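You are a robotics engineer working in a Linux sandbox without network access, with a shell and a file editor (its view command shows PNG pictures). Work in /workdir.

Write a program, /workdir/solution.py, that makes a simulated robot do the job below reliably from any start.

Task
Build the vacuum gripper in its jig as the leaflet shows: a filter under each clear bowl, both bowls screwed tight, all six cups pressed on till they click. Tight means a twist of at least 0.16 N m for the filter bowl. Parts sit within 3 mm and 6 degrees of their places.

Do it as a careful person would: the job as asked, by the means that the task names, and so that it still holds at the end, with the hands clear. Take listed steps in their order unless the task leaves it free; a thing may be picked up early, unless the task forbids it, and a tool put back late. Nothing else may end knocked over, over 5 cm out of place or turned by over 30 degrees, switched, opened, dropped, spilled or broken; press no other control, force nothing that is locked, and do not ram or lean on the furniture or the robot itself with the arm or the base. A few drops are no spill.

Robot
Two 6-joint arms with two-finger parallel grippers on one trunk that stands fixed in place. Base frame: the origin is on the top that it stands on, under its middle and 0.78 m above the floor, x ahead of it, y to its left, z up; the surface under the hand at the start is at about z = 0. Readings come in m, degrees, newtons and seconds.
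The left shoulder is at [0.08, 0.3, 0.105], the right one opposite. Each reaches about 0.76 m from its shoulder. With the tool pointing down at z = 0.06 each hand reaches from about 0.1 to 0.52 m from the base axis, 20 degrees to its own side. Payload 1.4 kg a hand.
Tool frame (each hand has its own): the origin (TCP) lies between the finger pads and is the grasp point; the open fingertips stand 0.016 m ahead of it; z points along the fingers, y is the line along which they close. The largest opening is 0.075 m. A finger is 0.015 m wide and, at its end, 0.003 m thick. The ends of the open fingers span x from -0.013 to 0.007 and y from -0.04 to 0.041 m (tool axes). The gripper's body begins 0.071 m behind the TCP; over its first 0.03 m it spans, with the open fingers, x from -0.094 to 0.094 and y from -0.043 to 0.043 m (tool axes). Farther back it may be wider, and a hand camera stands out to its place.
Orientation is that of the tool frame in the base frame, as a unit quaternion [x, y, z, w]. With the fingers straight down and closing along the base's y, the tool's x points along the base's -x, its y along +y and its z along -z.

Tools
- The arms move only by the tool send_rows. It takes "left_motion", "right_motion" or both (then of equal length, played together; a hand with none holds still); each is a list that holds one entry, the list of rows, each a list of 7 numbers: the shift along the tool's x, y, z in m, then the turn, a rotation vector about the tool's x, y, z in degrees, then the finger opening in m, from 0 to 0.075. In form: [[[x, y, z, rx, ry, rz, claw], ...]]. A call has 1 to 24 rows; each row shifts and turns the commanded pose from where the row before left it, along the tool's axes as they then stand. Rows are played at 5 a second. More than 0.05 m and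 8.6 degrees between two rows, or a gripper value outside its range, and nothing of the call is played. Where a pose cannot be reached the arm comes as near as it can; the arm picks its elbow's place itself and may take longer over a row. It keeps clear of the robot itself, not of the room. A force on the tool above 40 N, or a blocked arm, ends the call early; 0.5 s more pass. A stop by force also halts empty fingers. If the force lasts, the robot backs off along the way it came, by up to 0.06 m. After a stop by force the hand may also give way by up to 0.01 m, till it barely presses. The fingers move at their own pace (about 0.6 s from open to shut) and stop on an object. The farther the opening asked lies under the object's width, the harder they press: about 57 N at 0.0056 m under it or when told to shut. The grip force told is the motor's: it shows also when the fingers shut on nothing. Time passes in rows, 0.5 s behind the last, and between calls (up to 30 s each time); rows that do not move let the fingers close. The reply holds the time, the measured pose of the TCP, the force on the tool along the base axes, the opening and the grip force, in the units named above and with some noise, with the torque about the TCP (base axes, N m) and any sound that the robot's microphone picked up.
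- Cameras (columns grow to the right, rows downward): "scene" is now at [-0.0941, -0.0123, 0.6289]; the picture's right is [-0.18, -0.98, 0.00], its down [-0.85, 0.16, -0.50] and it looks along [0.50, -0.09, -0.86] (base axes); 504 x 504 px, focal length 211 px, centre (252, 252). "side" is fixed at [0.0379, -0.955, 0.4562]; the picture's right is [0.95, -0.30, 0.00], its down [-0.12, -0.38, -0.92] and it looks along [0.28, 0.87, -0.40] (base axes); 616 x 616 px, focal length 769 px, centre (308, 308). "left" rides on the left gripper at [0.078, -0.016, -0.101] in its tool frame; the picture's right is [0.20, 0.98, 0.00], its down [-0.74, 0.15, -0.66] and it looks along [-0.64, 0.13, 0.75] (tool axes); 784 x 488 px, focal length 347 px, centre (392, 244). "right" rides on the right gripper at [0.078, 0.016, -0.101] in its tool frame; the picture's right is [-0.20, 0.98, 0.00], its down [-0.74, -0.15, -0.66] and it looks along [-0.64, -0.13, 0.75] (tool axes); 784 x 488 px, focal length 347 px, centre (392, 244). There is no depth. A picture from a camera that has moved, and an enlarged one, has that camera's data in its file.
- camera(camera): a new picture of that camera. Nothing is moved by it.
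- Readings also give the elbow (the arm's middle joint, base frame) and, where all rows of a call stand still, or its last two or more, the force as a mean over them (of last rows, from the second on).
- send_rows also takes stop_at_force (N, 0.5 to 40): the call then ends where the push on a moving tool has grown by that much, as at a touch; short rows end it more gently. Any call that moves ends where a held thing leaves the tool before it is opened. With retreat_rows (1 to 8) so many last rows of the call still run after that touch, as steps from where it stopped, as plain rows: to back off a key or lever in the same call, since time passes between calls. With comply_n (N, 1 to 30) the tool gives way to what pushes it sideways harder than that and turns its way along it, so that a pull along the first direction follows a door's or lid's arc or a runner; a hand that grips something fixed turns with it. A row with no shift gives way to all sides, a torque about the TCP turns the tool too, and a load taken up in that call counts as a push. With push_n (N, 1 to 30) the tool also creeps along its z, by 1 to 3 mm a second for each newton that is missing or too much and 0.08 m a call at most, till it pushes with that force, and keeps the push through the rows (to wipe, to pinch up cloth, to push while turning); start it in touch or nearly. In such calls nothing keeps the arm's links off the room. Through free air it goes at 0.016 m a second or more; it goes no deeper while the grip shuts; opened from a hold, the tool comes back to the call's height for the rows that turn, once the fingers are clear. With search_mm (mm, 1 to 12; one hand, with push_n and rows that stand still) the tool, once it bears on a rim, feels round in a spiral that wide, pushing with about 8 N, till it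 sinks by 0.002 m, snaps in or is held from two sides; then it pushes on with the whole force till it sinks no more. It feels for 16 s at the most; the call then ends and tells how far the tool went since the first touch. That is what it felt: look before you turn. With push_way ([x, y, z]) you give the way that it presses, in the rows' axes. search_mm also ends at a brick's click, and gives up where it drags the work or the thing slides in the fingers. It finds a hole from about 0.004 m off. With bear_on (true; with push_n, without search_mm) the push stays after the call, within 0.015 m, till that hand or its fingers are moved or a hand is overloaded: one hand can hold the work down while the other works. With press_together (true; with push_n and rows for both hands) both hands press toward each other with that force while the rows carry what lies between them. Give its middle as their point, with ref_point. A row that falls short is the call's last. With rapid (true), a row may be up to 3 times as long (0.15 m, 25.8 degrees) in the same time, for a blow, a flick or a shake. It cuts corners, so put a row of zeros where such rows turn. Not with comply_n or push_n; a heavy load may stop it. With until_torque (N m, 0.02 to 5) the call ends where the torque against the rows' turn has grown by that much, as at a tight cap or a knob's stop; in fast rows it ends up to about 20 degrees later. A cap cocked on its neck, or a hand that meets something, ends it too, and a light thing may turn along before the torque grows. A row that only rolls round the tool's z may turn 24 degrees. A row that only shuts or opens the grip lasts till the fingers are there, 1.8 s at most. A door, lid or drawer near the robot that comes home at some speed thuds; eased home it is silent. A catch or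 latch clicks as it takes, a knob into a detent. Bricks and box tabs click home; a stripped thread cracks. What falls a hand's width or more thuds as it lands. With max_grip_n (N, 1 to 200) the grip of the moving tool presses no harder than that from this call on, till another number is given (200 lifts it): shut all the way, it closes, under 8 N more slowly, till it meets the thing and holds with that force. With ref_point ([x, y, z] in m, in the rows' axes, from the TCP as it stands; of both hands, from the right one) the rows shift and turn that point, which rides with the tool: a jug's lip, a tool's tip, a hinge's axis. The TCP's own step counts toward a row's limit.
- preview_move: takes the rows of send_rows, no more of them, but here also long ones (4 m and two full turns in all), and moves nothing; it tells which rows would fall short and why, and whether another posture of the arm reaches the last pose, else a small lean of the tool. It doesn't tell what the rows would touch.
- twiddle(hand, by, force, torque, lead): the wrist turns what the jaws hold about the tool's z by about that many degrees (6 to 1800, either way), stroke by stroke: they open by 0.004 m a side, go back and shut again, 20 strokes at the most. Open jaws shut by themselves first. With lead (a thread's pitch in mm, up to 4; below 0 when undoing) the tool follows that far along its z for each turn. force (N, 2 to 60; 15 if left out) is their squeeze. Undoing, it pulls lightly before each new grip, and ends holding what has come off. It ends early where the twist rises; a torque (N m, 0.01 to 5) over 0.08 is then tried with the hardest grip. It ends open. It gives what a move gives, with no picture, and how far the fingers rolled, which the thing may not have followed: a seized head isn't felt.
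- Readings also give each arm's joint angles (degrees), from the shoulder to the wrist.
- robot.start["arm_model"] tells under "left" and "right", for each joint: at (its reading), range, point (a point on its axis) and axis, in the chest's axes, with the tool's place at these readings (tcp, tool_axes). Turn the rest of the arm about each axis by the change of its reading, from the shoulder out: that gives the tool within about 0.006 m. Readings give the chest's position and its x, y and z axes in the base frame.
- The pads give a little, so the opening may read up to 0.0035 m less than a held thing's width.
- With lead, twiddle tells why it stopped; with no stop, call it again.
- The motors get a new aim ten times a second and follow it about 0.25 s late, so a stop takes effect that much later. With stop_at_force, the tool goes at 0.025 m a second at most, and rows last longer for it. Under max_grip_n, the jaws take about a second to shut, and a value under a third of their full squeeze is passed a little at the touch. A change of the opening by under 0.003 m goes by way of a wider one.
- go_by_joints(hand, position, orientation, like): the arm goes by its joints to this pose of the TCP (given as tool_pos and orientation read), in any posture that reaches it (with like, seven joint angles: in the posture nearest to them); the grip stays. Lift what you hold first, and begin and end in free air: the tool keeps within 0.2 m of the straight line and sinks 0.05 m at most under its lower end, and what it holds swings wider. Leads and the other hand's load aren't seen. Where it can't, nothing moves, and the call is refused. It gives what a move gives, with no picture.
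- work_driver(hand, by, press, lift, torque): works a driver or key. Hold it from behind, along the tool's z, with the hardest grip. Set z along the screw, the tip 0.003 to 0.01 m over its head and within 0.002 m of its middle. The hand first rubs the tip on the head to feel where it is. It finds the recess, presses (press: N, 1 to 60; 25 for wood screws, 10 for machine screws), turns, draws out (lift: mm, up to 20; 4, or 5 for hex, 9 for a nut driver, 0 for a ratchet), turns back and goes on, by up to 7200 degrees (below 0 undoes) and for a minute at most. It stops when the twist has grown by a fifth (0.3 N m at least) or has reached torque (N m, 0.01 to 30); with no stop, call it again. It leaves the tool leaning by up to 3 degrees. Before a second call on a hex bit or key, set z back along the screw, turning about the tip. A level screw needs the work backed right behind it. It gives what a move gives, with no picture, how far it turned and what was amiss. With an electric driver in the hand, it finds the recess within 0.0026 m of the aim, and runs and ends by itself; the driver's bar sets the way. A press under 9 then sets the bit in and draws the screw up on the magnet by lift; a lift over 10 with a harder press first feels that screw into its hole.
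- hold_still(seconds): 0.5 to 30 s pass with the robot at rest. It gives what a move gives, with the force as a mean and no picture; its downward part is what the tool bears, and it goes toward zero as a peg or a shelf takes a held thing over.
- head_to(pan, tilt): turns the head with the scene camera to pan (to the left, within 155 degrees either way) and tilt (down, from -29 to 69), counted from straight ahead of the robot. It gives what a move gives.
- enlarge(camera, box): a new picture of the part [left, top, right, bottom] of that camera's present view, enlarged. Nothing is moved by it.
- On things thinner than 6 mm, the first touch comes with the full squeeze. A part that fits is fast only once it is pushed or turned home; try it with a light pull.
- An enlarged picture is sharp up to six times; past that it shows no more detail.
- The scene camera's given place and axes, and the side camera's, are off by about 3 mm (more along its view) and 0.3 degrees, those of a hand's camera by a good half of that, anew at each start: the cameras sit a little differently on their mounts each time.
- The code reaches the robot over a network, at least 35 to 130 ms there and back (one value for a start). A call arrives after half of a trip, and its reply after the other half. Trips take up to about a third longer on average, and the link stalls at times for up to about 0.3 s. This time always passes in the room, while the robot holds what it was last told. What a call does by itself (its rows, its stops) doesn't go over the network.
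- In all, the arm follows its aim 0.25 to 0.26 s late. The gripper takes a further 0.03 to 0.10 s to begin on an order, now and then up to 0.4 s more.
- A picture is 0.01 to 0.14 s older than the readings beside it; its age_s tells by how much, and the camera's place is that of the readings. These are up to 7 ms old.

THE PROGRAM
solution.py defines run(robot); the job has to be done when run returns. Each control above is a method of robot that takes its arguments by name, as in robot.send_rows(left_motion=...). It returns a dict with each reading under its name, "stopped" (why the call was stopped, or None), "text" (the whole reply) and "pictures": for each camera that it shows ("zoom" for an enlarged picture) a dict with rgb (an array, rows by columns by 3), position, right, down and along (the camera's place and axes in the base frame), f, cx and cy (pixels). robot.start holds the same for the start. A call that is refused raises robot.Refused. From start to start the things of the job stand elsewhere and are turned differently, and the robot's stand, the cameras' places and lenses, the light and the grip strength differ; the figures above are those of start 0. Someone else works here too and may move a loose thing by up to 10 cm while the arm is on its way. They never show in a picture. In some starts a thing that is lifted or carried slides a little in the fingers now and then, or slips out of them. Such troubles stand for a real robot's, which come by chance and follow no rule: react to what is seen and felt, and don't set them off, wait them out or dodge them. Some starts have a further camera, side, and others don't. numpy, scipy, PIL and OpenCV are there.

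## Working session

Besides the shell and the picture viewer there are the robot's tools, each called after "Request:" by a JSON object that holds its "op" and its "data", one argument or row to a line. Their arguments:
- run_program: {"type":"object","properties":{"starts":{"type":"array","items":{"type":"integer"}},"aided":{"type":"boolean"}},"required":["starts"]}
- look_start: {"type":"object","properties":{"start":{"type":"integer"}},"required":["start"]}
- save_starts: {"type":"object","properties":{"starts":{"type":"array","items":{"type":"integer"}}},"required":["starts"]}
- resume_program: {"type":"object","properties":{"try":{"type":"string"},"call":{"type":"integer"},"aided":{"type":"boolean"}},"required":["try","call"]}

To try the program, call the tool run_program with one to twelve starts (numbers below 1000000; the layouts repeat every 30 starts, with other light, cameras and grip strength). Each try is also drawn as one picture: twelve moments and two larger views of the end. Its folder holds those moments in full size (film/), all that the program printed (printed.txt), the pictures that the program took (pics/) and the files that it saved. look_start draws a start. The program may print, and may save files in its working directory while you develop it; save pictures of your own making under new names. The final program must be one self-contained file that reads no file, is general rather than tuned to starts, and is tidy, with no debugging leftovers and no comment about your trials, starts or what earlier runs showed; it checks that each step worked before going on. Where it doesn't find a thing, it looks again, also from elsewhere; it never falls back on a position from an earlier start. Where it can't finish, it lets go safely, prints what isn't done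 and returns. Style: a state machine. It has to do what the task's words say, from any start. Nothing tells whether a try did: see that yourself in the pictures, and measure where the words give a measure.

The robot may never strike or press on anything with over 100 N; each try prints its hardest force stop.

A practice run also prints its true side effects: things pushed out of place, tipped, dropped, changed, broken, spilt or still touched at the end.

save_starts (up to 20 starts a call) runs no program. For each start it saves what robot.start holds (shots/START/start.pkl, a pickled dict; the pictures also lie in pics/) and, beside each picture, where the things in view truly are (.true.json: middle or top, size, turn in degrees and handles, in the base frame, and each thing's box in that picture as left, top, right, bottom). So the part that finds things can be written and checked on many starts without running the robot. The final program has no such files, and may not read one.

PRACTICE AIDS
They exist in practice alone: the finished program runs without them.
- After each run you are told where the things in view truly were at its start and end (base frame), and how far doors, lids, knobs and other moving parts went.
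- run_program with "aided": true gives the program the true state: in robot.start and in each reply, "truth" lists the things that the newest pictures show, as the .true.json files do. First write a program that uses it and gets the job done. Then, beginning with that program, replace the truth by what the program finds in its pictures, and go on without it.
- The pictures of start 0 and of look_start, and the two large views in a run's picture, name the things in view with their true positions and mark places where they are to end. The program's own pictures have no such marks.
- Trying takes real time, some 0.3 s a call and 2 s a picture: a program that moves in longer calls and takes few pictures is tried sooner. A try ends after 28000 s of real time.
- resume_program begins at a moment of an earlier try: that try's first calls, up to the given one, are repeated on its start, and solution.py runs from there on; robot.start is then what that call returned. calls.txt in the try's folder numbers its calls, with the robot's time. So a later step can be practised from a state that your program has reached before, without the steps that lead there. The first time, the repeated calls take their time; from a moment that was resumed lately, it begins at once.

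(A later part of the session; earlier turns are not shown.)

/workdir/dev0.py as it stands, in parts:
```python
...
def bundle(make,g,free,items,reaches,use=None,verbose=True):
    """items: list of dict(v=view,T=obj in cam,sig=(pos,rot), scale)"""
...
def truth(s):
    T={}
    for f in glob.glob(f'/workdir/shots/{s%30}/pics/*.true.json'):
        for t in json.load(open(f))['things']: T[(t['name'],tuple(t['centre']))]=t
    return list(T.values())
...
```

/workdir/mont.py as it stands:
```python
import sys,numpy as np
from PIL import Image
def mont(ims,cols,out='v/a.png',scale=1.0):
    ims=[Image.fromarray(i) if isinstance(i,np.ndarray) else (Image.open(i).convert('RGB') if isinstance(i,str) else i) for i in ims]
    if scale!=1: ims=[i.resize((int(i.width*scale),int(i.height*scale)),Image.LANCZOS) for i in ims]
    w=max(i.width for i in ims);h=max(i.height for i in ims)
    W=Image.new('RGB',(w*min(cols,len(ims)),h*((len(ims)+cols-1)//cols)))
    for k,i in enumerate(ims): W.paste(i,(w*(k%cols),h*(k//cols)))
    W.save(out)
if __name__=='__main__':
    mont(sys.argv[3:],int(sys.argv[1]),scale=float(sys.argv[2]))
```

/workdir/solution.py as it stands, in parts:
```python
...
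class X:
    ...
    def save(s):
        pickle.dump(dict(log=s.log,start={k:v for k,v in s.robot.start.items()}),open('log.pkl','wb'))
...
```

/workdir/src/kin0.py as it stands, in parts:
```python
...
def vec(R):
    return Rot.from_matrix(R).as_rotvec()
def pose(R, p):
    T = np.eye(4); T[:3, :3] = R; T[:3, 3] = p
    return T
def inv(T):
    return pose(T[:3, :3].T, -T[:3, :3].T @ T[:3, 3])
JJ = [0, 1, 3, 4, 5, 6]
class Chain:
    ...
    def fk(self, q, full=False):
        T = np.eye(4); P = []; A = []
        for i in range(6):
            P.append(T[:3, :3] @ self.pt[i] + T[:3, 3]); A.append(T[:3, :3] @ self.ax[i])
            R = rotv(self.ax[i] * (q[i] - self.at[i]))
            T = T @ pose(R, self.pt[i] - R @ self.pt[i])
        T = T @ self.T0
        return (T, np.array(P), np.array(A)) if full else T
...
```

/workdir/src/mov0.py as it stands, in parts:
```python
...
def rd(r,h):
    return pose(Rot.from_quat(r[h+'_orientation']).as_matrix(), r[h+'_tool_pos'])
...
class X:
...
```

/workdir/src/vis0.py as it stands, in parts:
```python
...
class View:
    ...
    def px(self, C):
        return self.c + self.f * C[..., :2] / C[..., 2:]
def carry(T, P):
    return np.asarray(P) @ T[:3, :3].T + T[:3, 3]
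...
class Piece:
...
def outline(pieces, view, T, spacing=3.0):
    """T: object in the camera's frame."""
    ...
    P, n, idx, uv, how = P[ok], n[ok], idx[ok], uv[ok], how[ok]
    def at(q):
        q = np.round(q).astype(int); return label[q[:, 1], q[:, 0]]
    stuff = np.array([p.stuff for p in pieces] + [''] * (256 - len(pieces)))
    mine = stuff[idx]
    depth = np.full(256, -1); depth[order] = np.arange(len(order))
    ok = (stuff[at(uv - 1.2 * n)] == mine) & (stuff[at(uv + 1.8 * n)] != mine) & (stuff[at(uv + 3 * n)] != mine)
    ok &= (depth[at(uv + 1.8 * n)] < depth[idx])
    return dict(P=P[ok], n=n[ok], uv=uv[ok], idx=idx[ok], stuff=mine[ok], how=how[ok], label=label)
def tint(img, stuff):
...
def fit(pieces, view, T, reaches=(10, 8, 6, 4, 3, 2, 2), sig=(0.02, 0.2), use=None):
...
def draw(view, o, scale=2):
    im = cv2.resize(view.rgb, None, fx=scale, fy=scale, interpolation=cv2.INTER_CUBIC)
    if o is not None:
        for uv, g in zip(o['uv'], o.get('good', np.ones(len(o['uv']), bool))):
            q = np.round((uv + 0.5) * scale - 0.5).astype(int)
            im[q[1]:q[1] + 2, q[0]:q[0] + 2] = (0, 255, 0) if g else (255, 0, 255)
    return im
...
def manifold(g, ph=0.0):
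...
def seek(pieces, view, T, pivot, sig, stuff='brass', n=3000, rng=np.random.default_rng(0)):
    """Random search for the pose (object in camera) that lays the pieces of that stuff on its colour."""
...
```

```bash
cd /workdir; python3 - <<'EOF'
s=open('src/vis0.py').read()
s=s.replace("""    return dict(P=P[ok], n=n[ok], uv=uv[ok], idx=idx[ok], stuff=mine[ok], how=how[ok], label=label)""",
"""    hue = np.array([s.split(':')[0] for s in stuff])
    kind = np.where(hue[at(uv + 2.5 * n)] == hue[idx], 'inner', hue[idx])
    return dict(P=P[ok], n=n[ok], uv=uv[ok], idx=idx[ok], stuff=kind[ok], how=how[ok], label=label)""")
s+='''
def cup(g, c):
    return [Piece(0, 0, 0, g['rn'], g['zn'], g['rn'], c + ':0'), Piece(0, 0, g['zn'], g['rn2'], g['z1'] - g['t'], g['rf'], c + ':1'), Piece(0, 0, g['z1'] - g['t'], g['rf'], g['z1'] + g['t'], g['rf'], c + ':1'),
            Piece(0, 0, g['z1'] + g['t'], g['rf'], g['z2'], g['ri'], c + ':1'), Piece(0, 0, g['z2'], g['ri'], g['z3'] - g['t'], g['rf'], c + ':2'), Piece(0, 0, g['z3'] - g['t'], g['rf'], g['z3'] + g['t'], g['rf'], c + ':2'),
            Piece(0, 0, g['z3'] + g['t'], g['rf'], g['z4'], g['ri'], c + ':2'), Piece(0, 0, g['z4'], g['ri'], g['h'] - g['tl'], g['rl'], c + ':3'), Piece(0, 0, g['h'] - g['tl'], g['rl'], g['h'], g['rl'], c + ':4')]
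def bowl(g):
    return [Piece(0, 0, 0, g['rc'], g['zc'], g['rc'], 'black'), Piece(0, 0, g['zc'], g['rb'], g['zb'], g['rb'], 'clear'), Piece(0, 0, g['zb'], g['rb'], g['h'], g['rt'], 'clear')]
def filt(g):
    return [Piece(0, 0, 0, g['r'], g['h'] - g['c'], g['r'], 'white:0'), Piece(0, 0, g['h'] - g['c'], g['r'], g['h'], g['r'] - g['c'], 'white:1'), Piece(0, 0, g['h'], g['rh'], g['h'] + 0.01, g['rh'], 'hole')]
'''
open('src/vis0.py','w').write(s)
EOF
cat > t6.py <<'EOF'
from dev0 import *
L=pickle.load(open('runs/005_start9/log.pkl','rb'))['log']
side=[l for l in L if l['tag']=='side'];parts=[l for l in L if l['tag']=='parts'];cl=[l for l in L if l['tag']=='close']
import sys
def shiftfit(ps,v,T,rng_px,stuff):
    o=outline(ps,v,T);best=None
    img=v.img;gx=cv2.Sobel(img,-1,1,0);gy=cv2.Sobel(img,-1,0,1)
    S=np.arange(-rng_px,rng_px+1,2.);du=np.stack(np.meshgrid(S,S),-1).reshape(-1,1,2)
    q=(o['uv'][None]+du).astype(np.float32)
    a=cv2.remap(gx,q[...,0],q[...,1],1);b=cv2.remap(gy,q[...,0],q[...,1],1)
    e=np.linalg.norm(a*o['n'][None,:,:1]+b*o['n'][None,:,1:],axis=2);e=e/(e+60)
    d=du[e.mean(1).argmax(),0];T=T.copy();T[:2,3]+=d*T[2,3]/v.f
    return T
ims=[]
cfg=dict(L=(lambda g:cup(g,'blue'),dict(rn=8,zn=11,rn2=8,z1=15,rf=16,t=0.4,z2=19.3,ri=11,z3=23.5,z4=27.5,h=34,tl=0.6,rl=18),[(side[3],[.346,-.37]),(side[2],[.346,-.37]),(cl[-1],[.346,-.37]),(cl[-2],[.346,-.37]),(parts[0],[.375,.275]),(parts[0],[.375,.195]),(parts[0],[.309,.25])]),
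 S=(lambda g:cup(g,'red'),dict(rn=6.7,zn=11,rn2=6.7,z1=15,rf=11,t=0.4,z2=19.3,ri=7.5,z3=23.5,z4=27.5,h=34,tl=0.6,rl=12.5),[(side[3],[.3,-.401]),(side[2],[.3,-.401]),(cl[-1],[.3,-.401]),(cl[-2],[.3,-.401]),(parts[1],[.257,.203])]),
 B=(bowl,dict(rc=15.8,zc=11,rb=15,zb=41,h=44,rt=12),[(side[3],[.247,-.387]),(side[2],[.247,-.387]),(cl[-4],[.247,-.387]),(parts[2],[.208,.059])]),
 F=(filt,dict(r=8.75,h=28,c=0.6,rh=3.75),[(side[3],[.246,-.439]),(side[2],[.246,-.439]),(cl[-4],[.246,-.439]),(parts[2],[.311,.091])]))
for k,(mk,g,obs) in cfg.items():
    items=[]
    for l,P in obs:
        v=View(l['pic']);T=inv(v.T)@pose(np.eye(3),[*P,0.009]);hand=l['cam']=='right'
        T=shiftfit(mk(g),v,T,130 if hand else 50,None)
        sig=(0.01,0.05) if hand else (0.003,0.003)
        T,o=fit(mk(g),v,T,(8,6,5,4,3,3),sig=sig)
        items.append(dict(v=v,T=T,sig=sig))
    g=bundle(mk,g,[a for a in g if a not in('h','t','tl')],items,[4,4,3,3,3,2,2,2,2])
    for it in items[:3:2]+items[-1:]:
        c=it['v'].px(carry(it['T'],[0,0,0.018]));r=int(it['v'].f*0.03/it['T'][2,3]);sc=2 if r>80 else 4
        im=np.pad(draw(it['v'],it['o'],sc),((400,400),(400,400),(0,0)));c=(c*sc+400).astype(int);r*=sc
        ims.append(cv2.resize(im[c[1]-r:c[1]+r,c[0]-r:c[0]+r],(390,390),interpolation=cv2.INTER_AREA))
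mont([ims[3*j+i] for i in range(3) for j in range(4)],4)
EOF
python3 t6.py
```

```text
mad [0.43, 0.45, 0.47, 0.45, 0.41, 0.37, 0.39]
{'rn': 9.04, 'zn': 11.3, 'rn2': 8.3, 'z1': 15.62, 'rf': 16.43, 't': 0.4, 'z2': 19.61, 'ri': 11.32, 'z3': 24.15, 'z4': 28.51, 'h': 34.0, 'tl': 0.6, 'rl': 17.82}
mad [0.35, 0.31, 0.29, 0.3, 0.38]
{'rn': 7.01, 'zn': 11.31, 'rn2': 7.7, 'z1': 15.7, 'rf': 11.51, 't': 0.4, 'z2': 20.22, 'ri': 8.71, 'z3': 24.36, 'z4': 27.97, 'h': 34.0, 'tl': 0.6, 'rl': 12.38}
mad [0.25, 0.24, 0.34, 0.58]
{'rc': 16.29, 'zc': 11.4, 'rb': 15.44, 'zb': 40.84, 'h': 44.0, 'rt': 12.83}
mad [0.13, 0.14, 0.27, 0.2]
{'r': 9.05, 'h': 28.0, 'c': 0.65, 'rh': 4.45}
```

View /workdir/v/a.png

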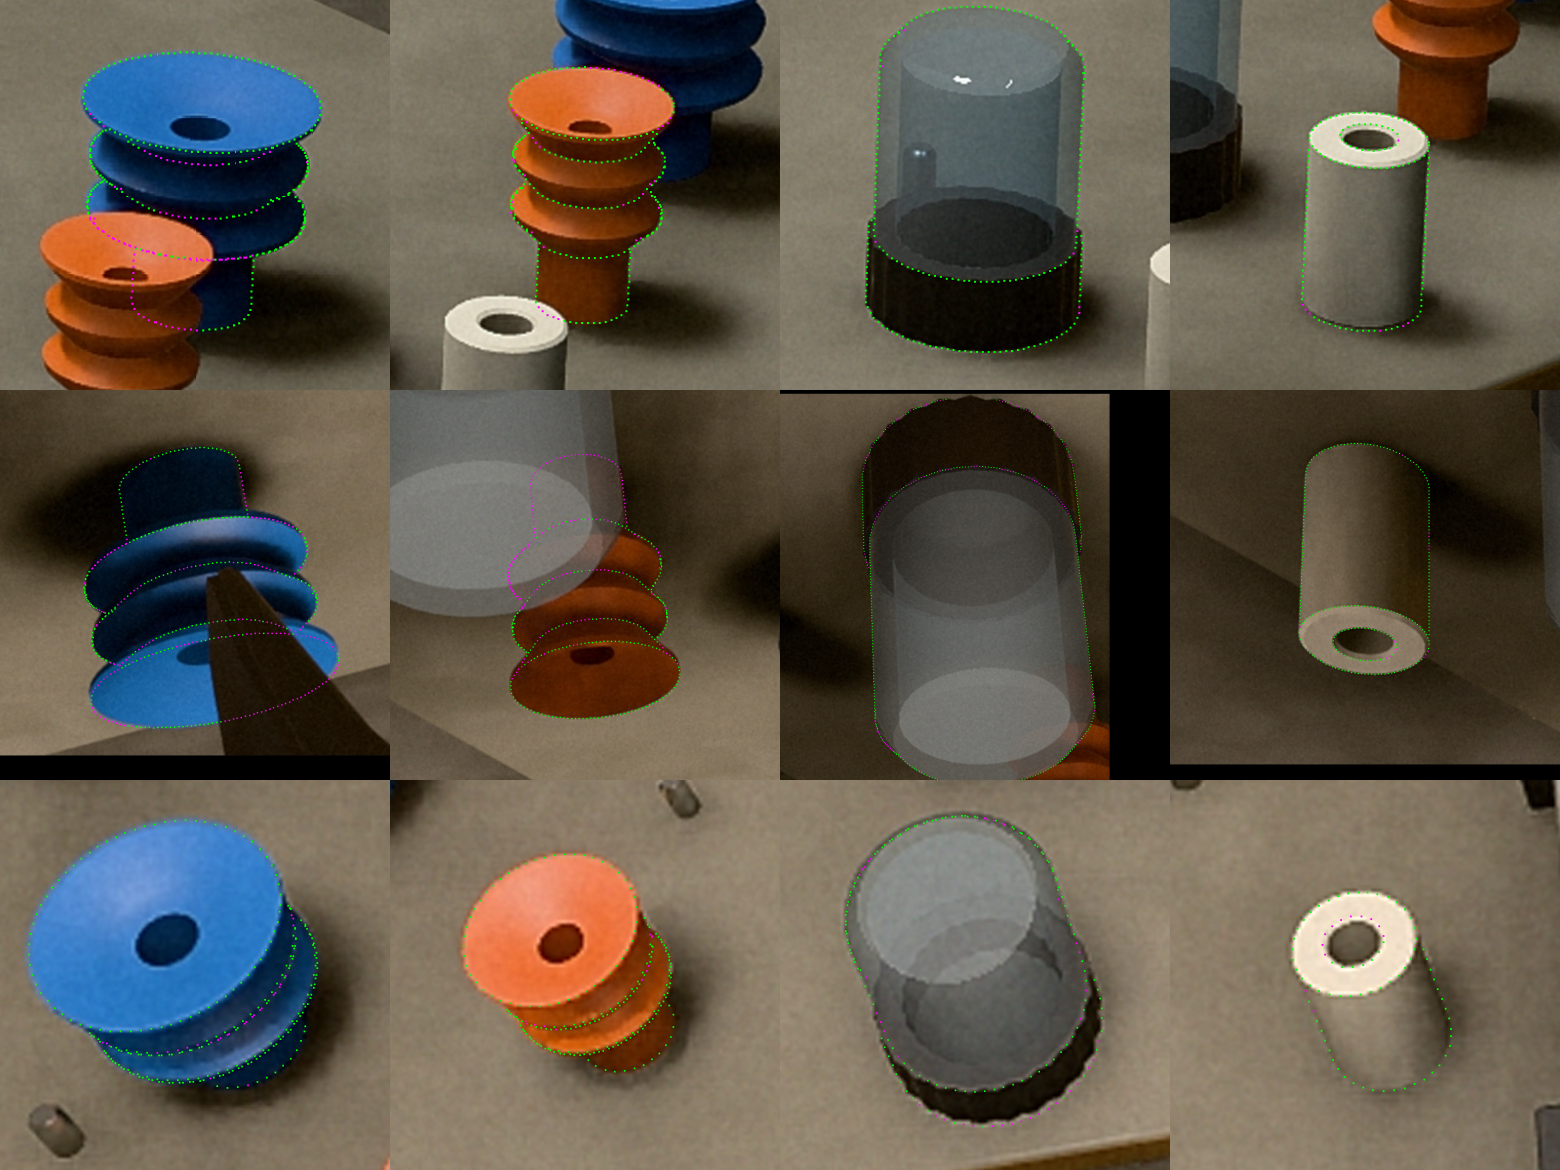

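```bash
cd /workdir; cat > t7.py <<'EOF'
from dev0 import *
ims=[];XS={'left':[],'right':[]}
for s in range(30):
    d=pickle.load(open(f'shots/{s}/start.pkl','rb'))
    for h in XS:
        v=View(d['pictures'][h]);X=inv(rd(d,h))@v.T;XS[h].append(np.r_[X[:3,3]*1000,np.degrees(vec(X[:3,:3]))])
    if s<16:
        v=View(d['pictures']['right']);X=inv(rd(d,'right'))@v.T
        im=cv2.resize(np.clip((v.rgb[150:230,460:540]/255.)**0.6*255,0,255).astype(np.uint8),None,fx=2.4,fy=2.4,interpolation=cv2.INTER_CUBIC)
        for P in ([0.007,0.0375,0.016],[-0.008,0.0375,0.016]):
            c=(v.px(carry(inv(X),P))-[460,150]+0.5)*2.4
            cv2.circle(im,tuple(int(a) for a in c),2,(255,0,0),-1)
        ims.append(im)
for h in XS: print(h,np.mean(XS[h],0),np.std(XS[h],0))
mont(ims,8)
EOF
python3 t7.py
```

```text
left [  77.2583  -15.8888 -101.103   -34.3745  -27.9615   74.6927] [1.2613 1.2694 0.1634 0.065  0.0825 0.0565]
right [  77.7467   16.1563 -100.5435  -29.5206  -36.2289   96.7952] [0.4449 0.4323 0.1887 0.0645 0.0982 0.0612]
```

View /workdir/v/a.png

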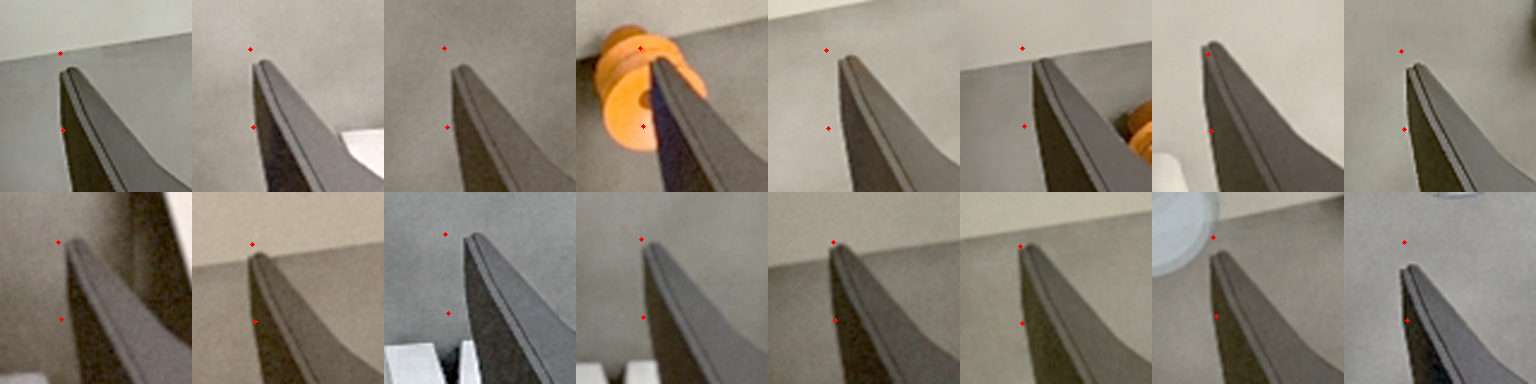

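```bash
cd /workdir; cat > t8.py <<'EOF'
from dev0 import *
D=pickle.load(open('cal9.pkl','rb'))
for h in ('right','left'):
    ch=Chain(D['model'][h],np.array([0,0,0.1049]))
    O=[o for o in D['out'] if o['h']==h];A=[];B=[]
    for o in O:
        T=ch.fk(np.radians(np.array(o['q'])[JJ]));E=inv(T)@o['read']
        A.append(np.r_[E[:3,3]*1000,np.degrees(vec(E[:3,:3]))]);B.append(np.r_[o['X'][:3,3]*1000,np.degrees(vec(o['X'][:3,:3]))])
    print(h,np.mean(A,0),np.std(A,0));print(np.mean(B,0),np.std(B,0))
for s in range(6):
    d=pickle.load(open(f'shots/{s}/start.pkl','rb'))
    for h in ('left','right'):
        ch=Chain(d['arm_model'][h],np.array(d['chest position']))
        T,P,A=ch.fk(np.radians([0,0,90,0,90,0]),True)
        v=View(d['pictures'][h]);X=inv(rd(d,h))@v.T
        print(s,h,T[:3,3],P[-1],X[:3,3], d[h+'_tool_pos']-ch.T0[:3,3])
EOF
python3 t8.py
```

```text
right [-0.0645 -0.0548 -0.137   0.012   0.0044 -0.0014] [0.2154 0.2472 0.1845 0.0574 0.0452 0.0607]
[  77.8405   16.5971 -100.5969  -29.5482  -36.1308   96.8188] [0.2714 0.1908 0.1762 0.0667 0.0506 0.0542]
left [ 0.0436  0.0363 -0.0777  0.0032  0.0046  0.0083] [0.2091 0.2369 0.2472 0.0626 0.0483 0.0651]
[  76.8296  -14.9196 -100.8387  -34.3101  -27.8563   74.6416] [0.7493 0.5066 0.3294 0.0667 0.0624 0.0599]
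0 left [0.5653 0.3001 0.3849] [0.4343 0.3001 0.4289] [ 0.0771 -0.0143 -0.1011] [0. 0. 0.]
0 right [ 0.5654 -0.2999  0.385 ] [ 0.4344 -0.2999  0.429 ] [ 0.0783  0.0161 -0.1006] [ 0.     -0.0002  0.0001]
1 left [0.565  0.2997 0.3852] [0.434  0.2997 0.4292] [ 0.0775 -0.0178 -0.1012] [0.0004 0.0004 0.    ]
1 right [ 0.565  -0.3003  0.3851] [ 0.434  -0.3004  0.4292] [ 0.0773  0.0165 -0.1003] [0.0004 0.0004 0.    ]
2 left [0.5653 0.2999 0.385 ] [0.4343 0.2999 0.429 ] [ 0.0769 -0.0184 -0.1008] [0.     0.     0.0003]
2 right [ 0.5652 -0.3     0.385 ] [ 0.4342 -0.3001  0.429 ] [ 0.0775  0.0164 -0.1002] [0.0001 0.     0.0001]
3 left [0.5653 0.2999 0.3852] [0.4343 0.3    0.4291] [ 0.0791 -0.0156 -0.1011] [0. 0. 0.]
3 right [ 0.5653 -0.3     0.385 ] [ 0.4343 -0.3     0.4291] [ 0.0774  0.0156 -0.1005] [ 0.      0.     -0.0001]
4 left [0.5652 0.2999 0.3848] [0.4343 0.3    0.4289] [ 0.0756 -0.0161 -0.1009] [-0.0001  0.      0.0002]
4 right [ 0.5653 -0.2999  0.3849] [ 0.4342 -0.2999  0.4289] [ 0.0778  0.0166 -0.1006] [0.     0.0001 0.0001]
5 left [0.5654 0.2998 0.3851] [0.4344 0.2998 0.4291] [ 0.0765 -0.0154 -0.1009] [-0.0001  0.0003  0.    ]
5 right [ 0.5653 -0.3002  0.3851] [ 0.4342 -0.3002  0.4291] [ 0.0781  0.0163 -0.1006] [-0.0001  0.0002 -0.0002]
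```

```bash
cd /workdir
cat > src/a_base.py <<'EOF'
import cv2
import numpy as np
from scipy.spatial.transform import Rotation

MM = 0.001
DEG = np.pi / 180
UP = np.array([0.0, 0.0, 1.0])


def turn(v):
    return cv2.Rodrigues(np.asarray(v, float))[0]


def turn_of(R):
    return Rotation.from_matrix(R).as_rotvec()


def frame(R=None, p=(0, 0, 0)):
    T = np.eye(4)
    if R is not None:
        T[:3, :3] = R
    T[:3, 3] = p
    return T


def inv(T):
    return frame(T[:3, :3].T, -T[:3, :3].T @ T[:3, 3])


def carry(T, points):
    return np.asarray(points) @ T[:3, :3].T + T[:3, 3]


def shifted(T, d):
    return frame(T[:3, :3], T[:3, 3] + d)


def gap(A, B):
    """The shift and the turn, in the outer axes, that bring frame A to frame B."""
    return np.r_[B[:3, 3] - A[:3, 3], turn_of(B[:3, :3] @ A[:3, :3].T)]


def norm(v):
    return float(np.linalg.norm(v))


def unit(v):
    return np.asarray(v, float) / max(norm(v), 1e-12)


def cross(a, b):
    return a[..., [1, 2, 0]] * b[..., [2, 0, 1]] - a[..., [2, 0, 1]] * b[..., [1, 2, 0]]


def swing(a, b):
    """The smallest turn that takes direction a to direction b."""
    c = cross(a, b)
    return turn((unit(c) if norm(c) > 1e-9 else np.array([1.0, 0, 0])) * np.arctan2(norm(c), a @ b))


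def attitude(yaw, pitch=0.0):
    """The tool pointing down with its camera looking towards yaw; pitch swings the fingers that way."""
    return turn(UP * yaw) @ turn([0, -pitch, 0]) @ np.diag([-1.0, 1.0, -1.0])
EOF
cat > src/x_arm.py <<'EOF'


OPEN = 0.075
JOINTS = [0, 1, 3, 4, 5, 6]


class Linkage:
    """An arm's geometry, as it is read and as it truly is; the second is learnt from pictures."""

    def __init__(self, model, chest):
        self.home = np.array(model['at'])[JOINTS] * DEG
        self.limits = np.array(model['range'])[JOINTS] * DEG
        self.points = carry(chest, np.array(model['point'])[JOINTS])
        self.axes = np.array([unit(a) for a in np.array(model['axis'])[JOINTS] @ chest[:3, :3].T])
        self.tool = chest @ frame(Rotation.from_matrix(np.array(model['tool_axes']).T).as_matrix(), model['tcp'])
        self.flaws = np.zeros((7, 6))
        self.doubt = np.zeros((42, 42))
        for j in range(7):
            self.doubt[6 * j:6 * j + 3, 6 * j:6 * j + 3] = np.eye(3) * ((6 if j == 0 else 2.5) * MM) ** 2
            self.doubt[6 * j + 3:6 * j + 6, 6 * j + 3:6 * j + 6] = np.eye(3) * (0.4 * DEG) ** 2 + (
                np.outer(self.axes[j], self.axes[j]) * (2.5 * DEG) ** 2 if j < 6 else 0)
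        self._bend()

    def _bend(self):
        pivots = np.vstack([self.points, self.tool[:3, 3]])
        self.bends = [frame(turn(f[3:]), p - turn(f[3:]) @ p + f[:3]) for f, p in zip(self.flaws, pivots)]

    def links(self, q, true):
        T, links = np.eye(4), []
        for j in range(6):
            if true:
                T = T @ self.bends[j]
            links.append(T)
            R = turn(self.axes[j] * (q[j] - self.home[j]))
            T = T @ frame(R, self.points[j] - R @ self.points[j])
        links.append(T @ self.bends[6] if true else T)
        return np.array(links)

    def pose(self, q, true=True):
        return self.links(q, true)[6] @ self.tool

    def jacobian(self, q, true=True):
        links = self.links(q, true)
        T = links[6] @ self.tool
        axes = np.einsum('jab,jb->ja', links[:6, :3, :3], self.axes)
        points = np.einsum('jab,jb->ja', links[:6, :3, :3], self.points) + links[:6, :3, 3]
        return T, np.vstack([cross(axes, T[:3, 3] - points).T, axes.T])

    def solve(self, goal, q=None, true=True, spare=1.5 * DEG):
        """Joint angles that reach the goal with some travel to spare, or None."""
        q = self.home if q is None else q
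        weight = np.array([1, 1, 1, 0.2, 0.2, 0.2])
        last = np.inf
        for step in range(40):
            T, J = self.jacobian(q, true)
            miss = gap(T, goal) * weight
            if norm(miss) < 2e-5:
                return q
            if step > 5 and norm(miss) > 0.98 * last:
                break
            last, J = norm(miss), J * weight[:, None]
            dq = J.T @ np.linalg.solve(J @ J.T + 1e-5 * np.eye(6), miss)
            q = np.clip(q + dq * min(1, 0.5 / np.abs(dq).max()), self.limits[:, 0] + spare, self.limits[:, 1] - spare)
        return None

    def learn(self, q, seen, noise):
        """Kalman step from a measured tool pose; noise is its 6 x 6 covariance."""
        before = self.flaws.ravel().copy()
        pivots = np.vstack([self.points, self.tool[:3, 3]])
        for _ in range(3):
            links = self.links(q, True)
            T = links[6] @ self.tool
            H = np.zeros((6, 42))
            for j, link in enumerate(links):
                R = link[:3, :3]
                H[:3, 6 * j:6 * j + 3] = H[3:, 6 * j + 3:6 * j + 6] = R
                H[:3, 6 * j + 3:6 * j + 6] = cross(R.T, T[:3, 3] - carry(link, pivots[j])).T
            gain = self.doubt @ H.T @ np.linalg.inv(H @ self.doubt @ H.T + noise)
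            self.flaws = (before + gain @ (gap(T, seen) + H @ (self.flaws.ravel() - before))).reshape(7, 6)
            self._bend()
        self.doubt = self.doubt - gain @ H @ self.doubt
EOF
cat > src/x_dev.py <<'EOF'

import pickle, os
from PIL import Image
np.set_printoptions(precision=2, suppress=True, linewidth=200)
rotv, vec, pose, Rot = turn, turn_of, frame, Rotation
G2=dict(px=36,py=108,sy=54,z0=39.1,z1=45,z2=68,z3=73,z4=78,z5=83,hr=8.52,hr2=8.5,tr=5.4,Ln=3.7,Lb=4.2,Lt=2.95,Sn=2.4,Sb=3.0,St=1.7,br=11.25,bz=48.4,sr=3.4,sz=62)
SH = dict(L=cup({'rn': 9.04, 'zn': 11.3, 'rn2': 8.3, 'z1': 15.62, 'rf': 16.43, 't': 0.4, 'z2': 19.61, 'ri': 11.32, 'z3': 24.15, 'z4': 28.51, 'h': 34.0, 'tl': 0.6, 'rl': 17.82}, 'blue'),
 S=cup({'rn': 7.01, 'zn': 11.31, 'rn2': 7.7, 'z1': 15.7, 'rf': 11.51, 't': 0.4, 'z2': 20.22, 'ri': 8.71, 'z3': 24.36, 'z4': 27.97, 'h': 34.0, 'tl': 0.6, 'rl': 12.38}, 'red'),
 B=bowl({'rc': 16.29, 'zc': 11.4, 'rb': 15.44, 'zb': 40.84, 'h': 44.0, 'rt': 12.83}), F=filt({'r': 9.0, 'h': 28.0, 'c': 0.65, 'rh': 4.3}))
MAN = manifold(G2)
HT = dict(L=0.034, S=0.034, B=0.044, F=0.028)
def snap(ps, v, T, rng_px):
    o=outline(ps,v,T)
    img=v.img;gx=cv2.Sobel(img,-1,1,0);gy=cv2.Sobel(img,-1,0,1)
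    S=np.arange(-rng_px,rng_px+1,max(1.5,rng_px/30));du=np.stack(np.meshgrid(S,S),-1).reshape(-1,1,2)
    q=(o['uv'][None]+du).astype(np.float32)
    a=cv2.remap(gx,q[...,0],q[...,1],1);b=cv2.remap(gy,q[...,0],q[...,1],1)
    e=np.linalg.norm(a*o['n'][None,:,:1]+b*o['n'][None,:,1:],axis=2);e=e/(e+60)
    d=du[e.mean(1).argmax(),0];T=T.copy();T[:2,3]+=d*T[2,3]/v.f
    return T
class Arm:
    def __init__(s, robot, h, start=None):
        s.robot, s.h = robot, h
        st = start or robot.start
        s.k = Linkage(st['arm_model'][h], frame(None, [0, 0, 0.105]))
        s.note(st); s.cmd = s.read.copy(); s.grip = OPEN
        s.X = frame((inv(s.read) @ View(st['pictures'][h]).T)[:3, :3], [0.0776, 0.016 if h == 'right' else -0.016, -0.1008])
        s.local = np.eye(4); s.log = []; s.n = 0
    def note(s, r):
        h = s.h; s.r = r
        s.read = frame(Rot.from_quat(r[h + '_orientation']).as_matrix(), r[h + '_tool_pos'])
        q = np.array(r[h + '_joint angles'])[JOINTS] * DEG
        T, J = s.k.jacobian(q, False); w = np.array([1 / 0.00008] * 3 + [1 / 0.001] * 3)
        A = np.vstack([J * w[:, None], np.eye(6) / 0.0006])
        s.q = q + np.linalg.lstsq(A, np.r_[gap(T, s.read) * w, np.zeros(6)], rcond=None)[0]
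        s.read = s.k.pose(s.q, False)
        s.F = np.array(r.get(h + '_mean force', r[h + '_wrist_force'])); s.Mo = np.array(r[h + '_moment']); s.w = r[h + '_gripper_width']; s.gf = r[h + '_gripper_force']
    @property
    def T(s): return s.k.pose(s.q) @ s.local
    def toread(s, G):
        q = s.k.solve(G @ inv(s.local), s.q)
        if q is None: raise RuntimeError('unreachable')
        return s.k.pose(q, False)
    def send(s, goals, step=0.03, ang=7, still=0, **kw):
        rows = []
        for B in goals:
            A = s.cmd; d = B[:3, 3] - A[:3, 3]; w = vec(A[:3, :3].T @ B[:3, :3])
            n = int(max(1, np.ceil(norm(d) / step - 1e-6), np.ceil(norm(w) / DEG / ang - 1e-6))); R = A[:3, :3]
            for i in range(n):
                rows.append([float(x) for x in (*(R.T @ d / n), *(w / DEG / n), s.grip)]); R = R @ rotv(w / n)
            s.cmd = B.copy()
        rows += [[0, 0, 0, 0, 0, 0, float(s.grip)]] * still
        while rows:
            r = s.robot.send_rows(**{s.h + '_motion': [rows[:24]]}, **kw); rows = rows[24:]; s.note(r)
            extra = [l for l in r['text'].split('\n') if not l.startswith(('left_', 'right_', 'time_s', 'chest', 'head', 'right joints', 'left joints'))]
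            if extra or r['stopped']: print('   !!', r['time_s'], r['stopped'], extra)
            if r['stopped']: s.cmd = s.read.copy(); break
    def gbj(s, G):
        G = s.toread(G)
        s.note(s.robot.go_by_joints(hand=s.h, position=[float(x) for x in G[:3, 3]], orientation=[float(x) for x in Rot.from_matrix(G[:3, :3]).as_quat()])); s.cmd = G
    def go(s, G, tol=None, n=12, **kw):
        Gr = s.toread(G)
        if tol is None: return s.send([Gr], **kw)
        for i in range(n):
            e = gap(s.read, Gr)
            if norm(e[:3]) < tol and norm(e[3:]) < 0.7 * DEG: break
            s.send([frame(rotv(e[3:]) @ s.cmd[:3, :3], s.cmd[:3, 3] + e[:3])] if i or norm(e[:3]) < 0.03 else [Gr], **kw)
        return i
    def fingers(s, w, n=1, **kw):
        s.grip = w; s.send([], still=n, **kw)
    def shot(s, around=None, size=None, tag='', **info):
        if around is None: r = s.robot.camera(camera=s.h); box = None
        else:
            C = carry(inv(s.X), around); c = 346.7 * C[:2] / C[2] + [392, 244]; hh = max(41, 346.7 * size / C[2]); hw = hh * 784 / 488
            c = np.clip(c, [hw, hh], [784 - hw, 488 - hh]); box = [int(a) for a in (c[0] - hw, c[1] - hh, c[0] + hw, c[1] + hh)]
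            r = s.robot.enlarge(camera=s.h, box=box)
        p = list(r['pictures'].values())[0]; v = View(p)
        s.log.append(dict(tag=tag, pic={**p, 'rgb': cv2.imencode('.png', p['rgb'])[1]}, q=s.q.copy(), w=s.w, T=s.T, **info))
        return v
    def dump(s, v, o, name):
        s.n += 1; Image.fromarray(draw(v, o, 1)).save(f'd_{s.h[0]}{s.n:03d}_{name}.png')
    def sight(s, M, wide=False, learn=True):
        v = s.shot(tag='man'); T = inv(s.T @ s.X) @ M
        if wide: T = seek(MAN, v, T, carry(inv(s.X), np.zeros(3)), (0.007, 0.05))
        T, o = fit(MAN, v, T, use=['brass'])
        if o is None or o['good'].sum() < 80: print('no sight'); return
        seen = M @ inv(T) @ inv(s.X); e = gap(s.T, seen)
        s.log[-1].update(seen=seen, H=o['H'], good=o['good'].sum())
        if learn: s.k.learn(s.q, seen, np.diag([0.0005] * 3 + [0.0025] * 3) ** 2)
        s.local = inv(s.k.pose(s.q)) @ seen
        return e * np.r_[[1000] * 3, [1 / DEG] * 3], o['good'].sum()
    def part(s, kind, P, rng=0.008, sig=(0.01, 0.02), tag='part'):
        """P: part in tool frame"""
        v = s.shot(carry(P, [0, 0, HT[kind] / 2]), 0.035 + rng, tag=tag, kind=kind); T = inv(s.X) @ P
        T = snap(SH[kind], v, T, rng * v.f / T[2, 3])
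        C = frame(None, [0, 0, HT[kind] / 2])
        T, o = fit(SH[kind], v, T, (12, 10, 8, 6, 4, 3, 2, 2), sig=sig)
        s.dump(v, o, tag + kind); s.log[-1].update(fit=T)
        return s.X @ T, o['good'].mean()
def tilt(P): return (P[:2, 2] / DEG).round(1)
EOF
cat > src/e3.py <<'EOF'
def calibrate(a, M, n, rng):
    sg = 1 if a.h == 'left' else -1
    a.gbj(frame(attitude(-sg * 35 * DEG, 15 * DEG), M[:3, 3] + [-0.05, sg * 0.1, 0.15]))
    print(a.sight(M, True))
    while n:
        p = np.array([rng.uniform(0.14, 0.4), M[1, 3] + sg * rng.uniform(-0.12, 0.33), rng.uniform(0.125, 0.16)])
        d = M[:3, 3] - p
        yaw = np.arctan2(d[1], d[0]) + rng.uniform(-0.4, 0.4) if norm(d[:2]) > 0.07 else -sg * rng.uniform(0, 1.5)
        if abs(yaw) > 1.75: continue
        G = frame(attitude(yaw, rng.uniform(-5, 30) * DEG), p)
        if a.k.solve(G) is None: continue
        a.local = np.eye(4); a.gbj(G); print(a.h, p, a.sight(M, True)); n -= 1
def run(robot):
    tr = robot.start['truth']; tr = tr['things'] if isinstance(tr, dict) else tr
    c = [t for t in tr if t['name'] == 'gripper leaflet'][0]['centre']
    M = frame(None, [0.27 if c[0] < 0.52 else 0.32, round((c[1] - 0.205 + 0.02) / 0.05) * 0.05 - 0.02, 0])
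    rng = np.random.default_rng(2)
    A = {h: Arm(robot, h) for h in ('left', 'right')}
    tiles = []
    def tile(cam, box):
        p = robot.enlarge(camera=cam, box=[int(b) for b in box])['pictures']['zoom']; tiles.append({**p, 'rgb': cv2.imencode('.png', p['rgb'])[1], 'cam': cam})
    for h, sg in (('left', 1), ('right', -1)):
        A[h].gbj(frame(attitude(sg * 90 * DEG, 10 * DEG), [0.05, sg * 0.55, 0.16]))
    robot.head_to(pan=-15, tilt=55)
    p = robot.camera(camera='scene')['pictures']['scene']; tiles.append({**p, 'rgb': cv2.imencode('.png', p['rgb'])[1], 'cam': 'scene'}); v = View(p)
    for y in (0.25, 0.0, -0.25, -0.5):
        C = carry(inv(v.T), [0.33, y, 0.02]); c = v.px(C); r = v.f * 0.19 / C[2]
        tile('scene', [c[0] - r, c[1] - r, c[0] + r, c[1] + r])
    fr = []
    for h, sg in (('left', 1), ('right', -1)):
        a = A[h]
        calibrate(a, M, 24, rng)
        a.local = np.eye(4); a.gbj(frame(attitude(0, 0), [0.2, M[1, 3] + sg * 0.25, 0.10]))
        for w in (0.075, 0.04, 0.012, 0.075):
            a.fingers(w, 3); a.shot(np.zeros(3), 0.042, tag='fing')
        a.gbj(frame(attitude(-sg * 0.6, 0.1), M[:3, 3] + [-0.03, sg * 0.1, 0.12])); G = a.cmd.copy()
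        for i in range(70):
            d = rng.normal(size=3) * 0.0017 - 0.15 * (a.cmd[:3, 3] - G[:3, 3]); w = rng.normal(size=3) * 0.004 - 0.15 * vec(a.cmd[:3, :3] @ G[:3, :3].T)
            a.send([frame(rotv(w) @ a.cmd[:3, :3], a.cmd[:3, 3] + d)]); fr.append((h, a.k.solve(a.cmd, a.q, False), a.q, a.F))
        a.gbj(frame(attitude(sg * 90 * DEG, 10 * DEG), [0.05, sg * 0.55, 0.16]))
    pickle.dump(dict(log={h: A[h].log for h in A}, X={h: A[h].X for h in A}, model=robot.start['arm_model'], M=M, fr=fr, tiles=tiles), open('log.pkl', 'wb'))
EOF
cat src/a_base.py src/vis0.py src/x_arm.py src/x_dev.py src/e3.py > solution.py; python3 -c "import solution"
```

```text
(no output)
```

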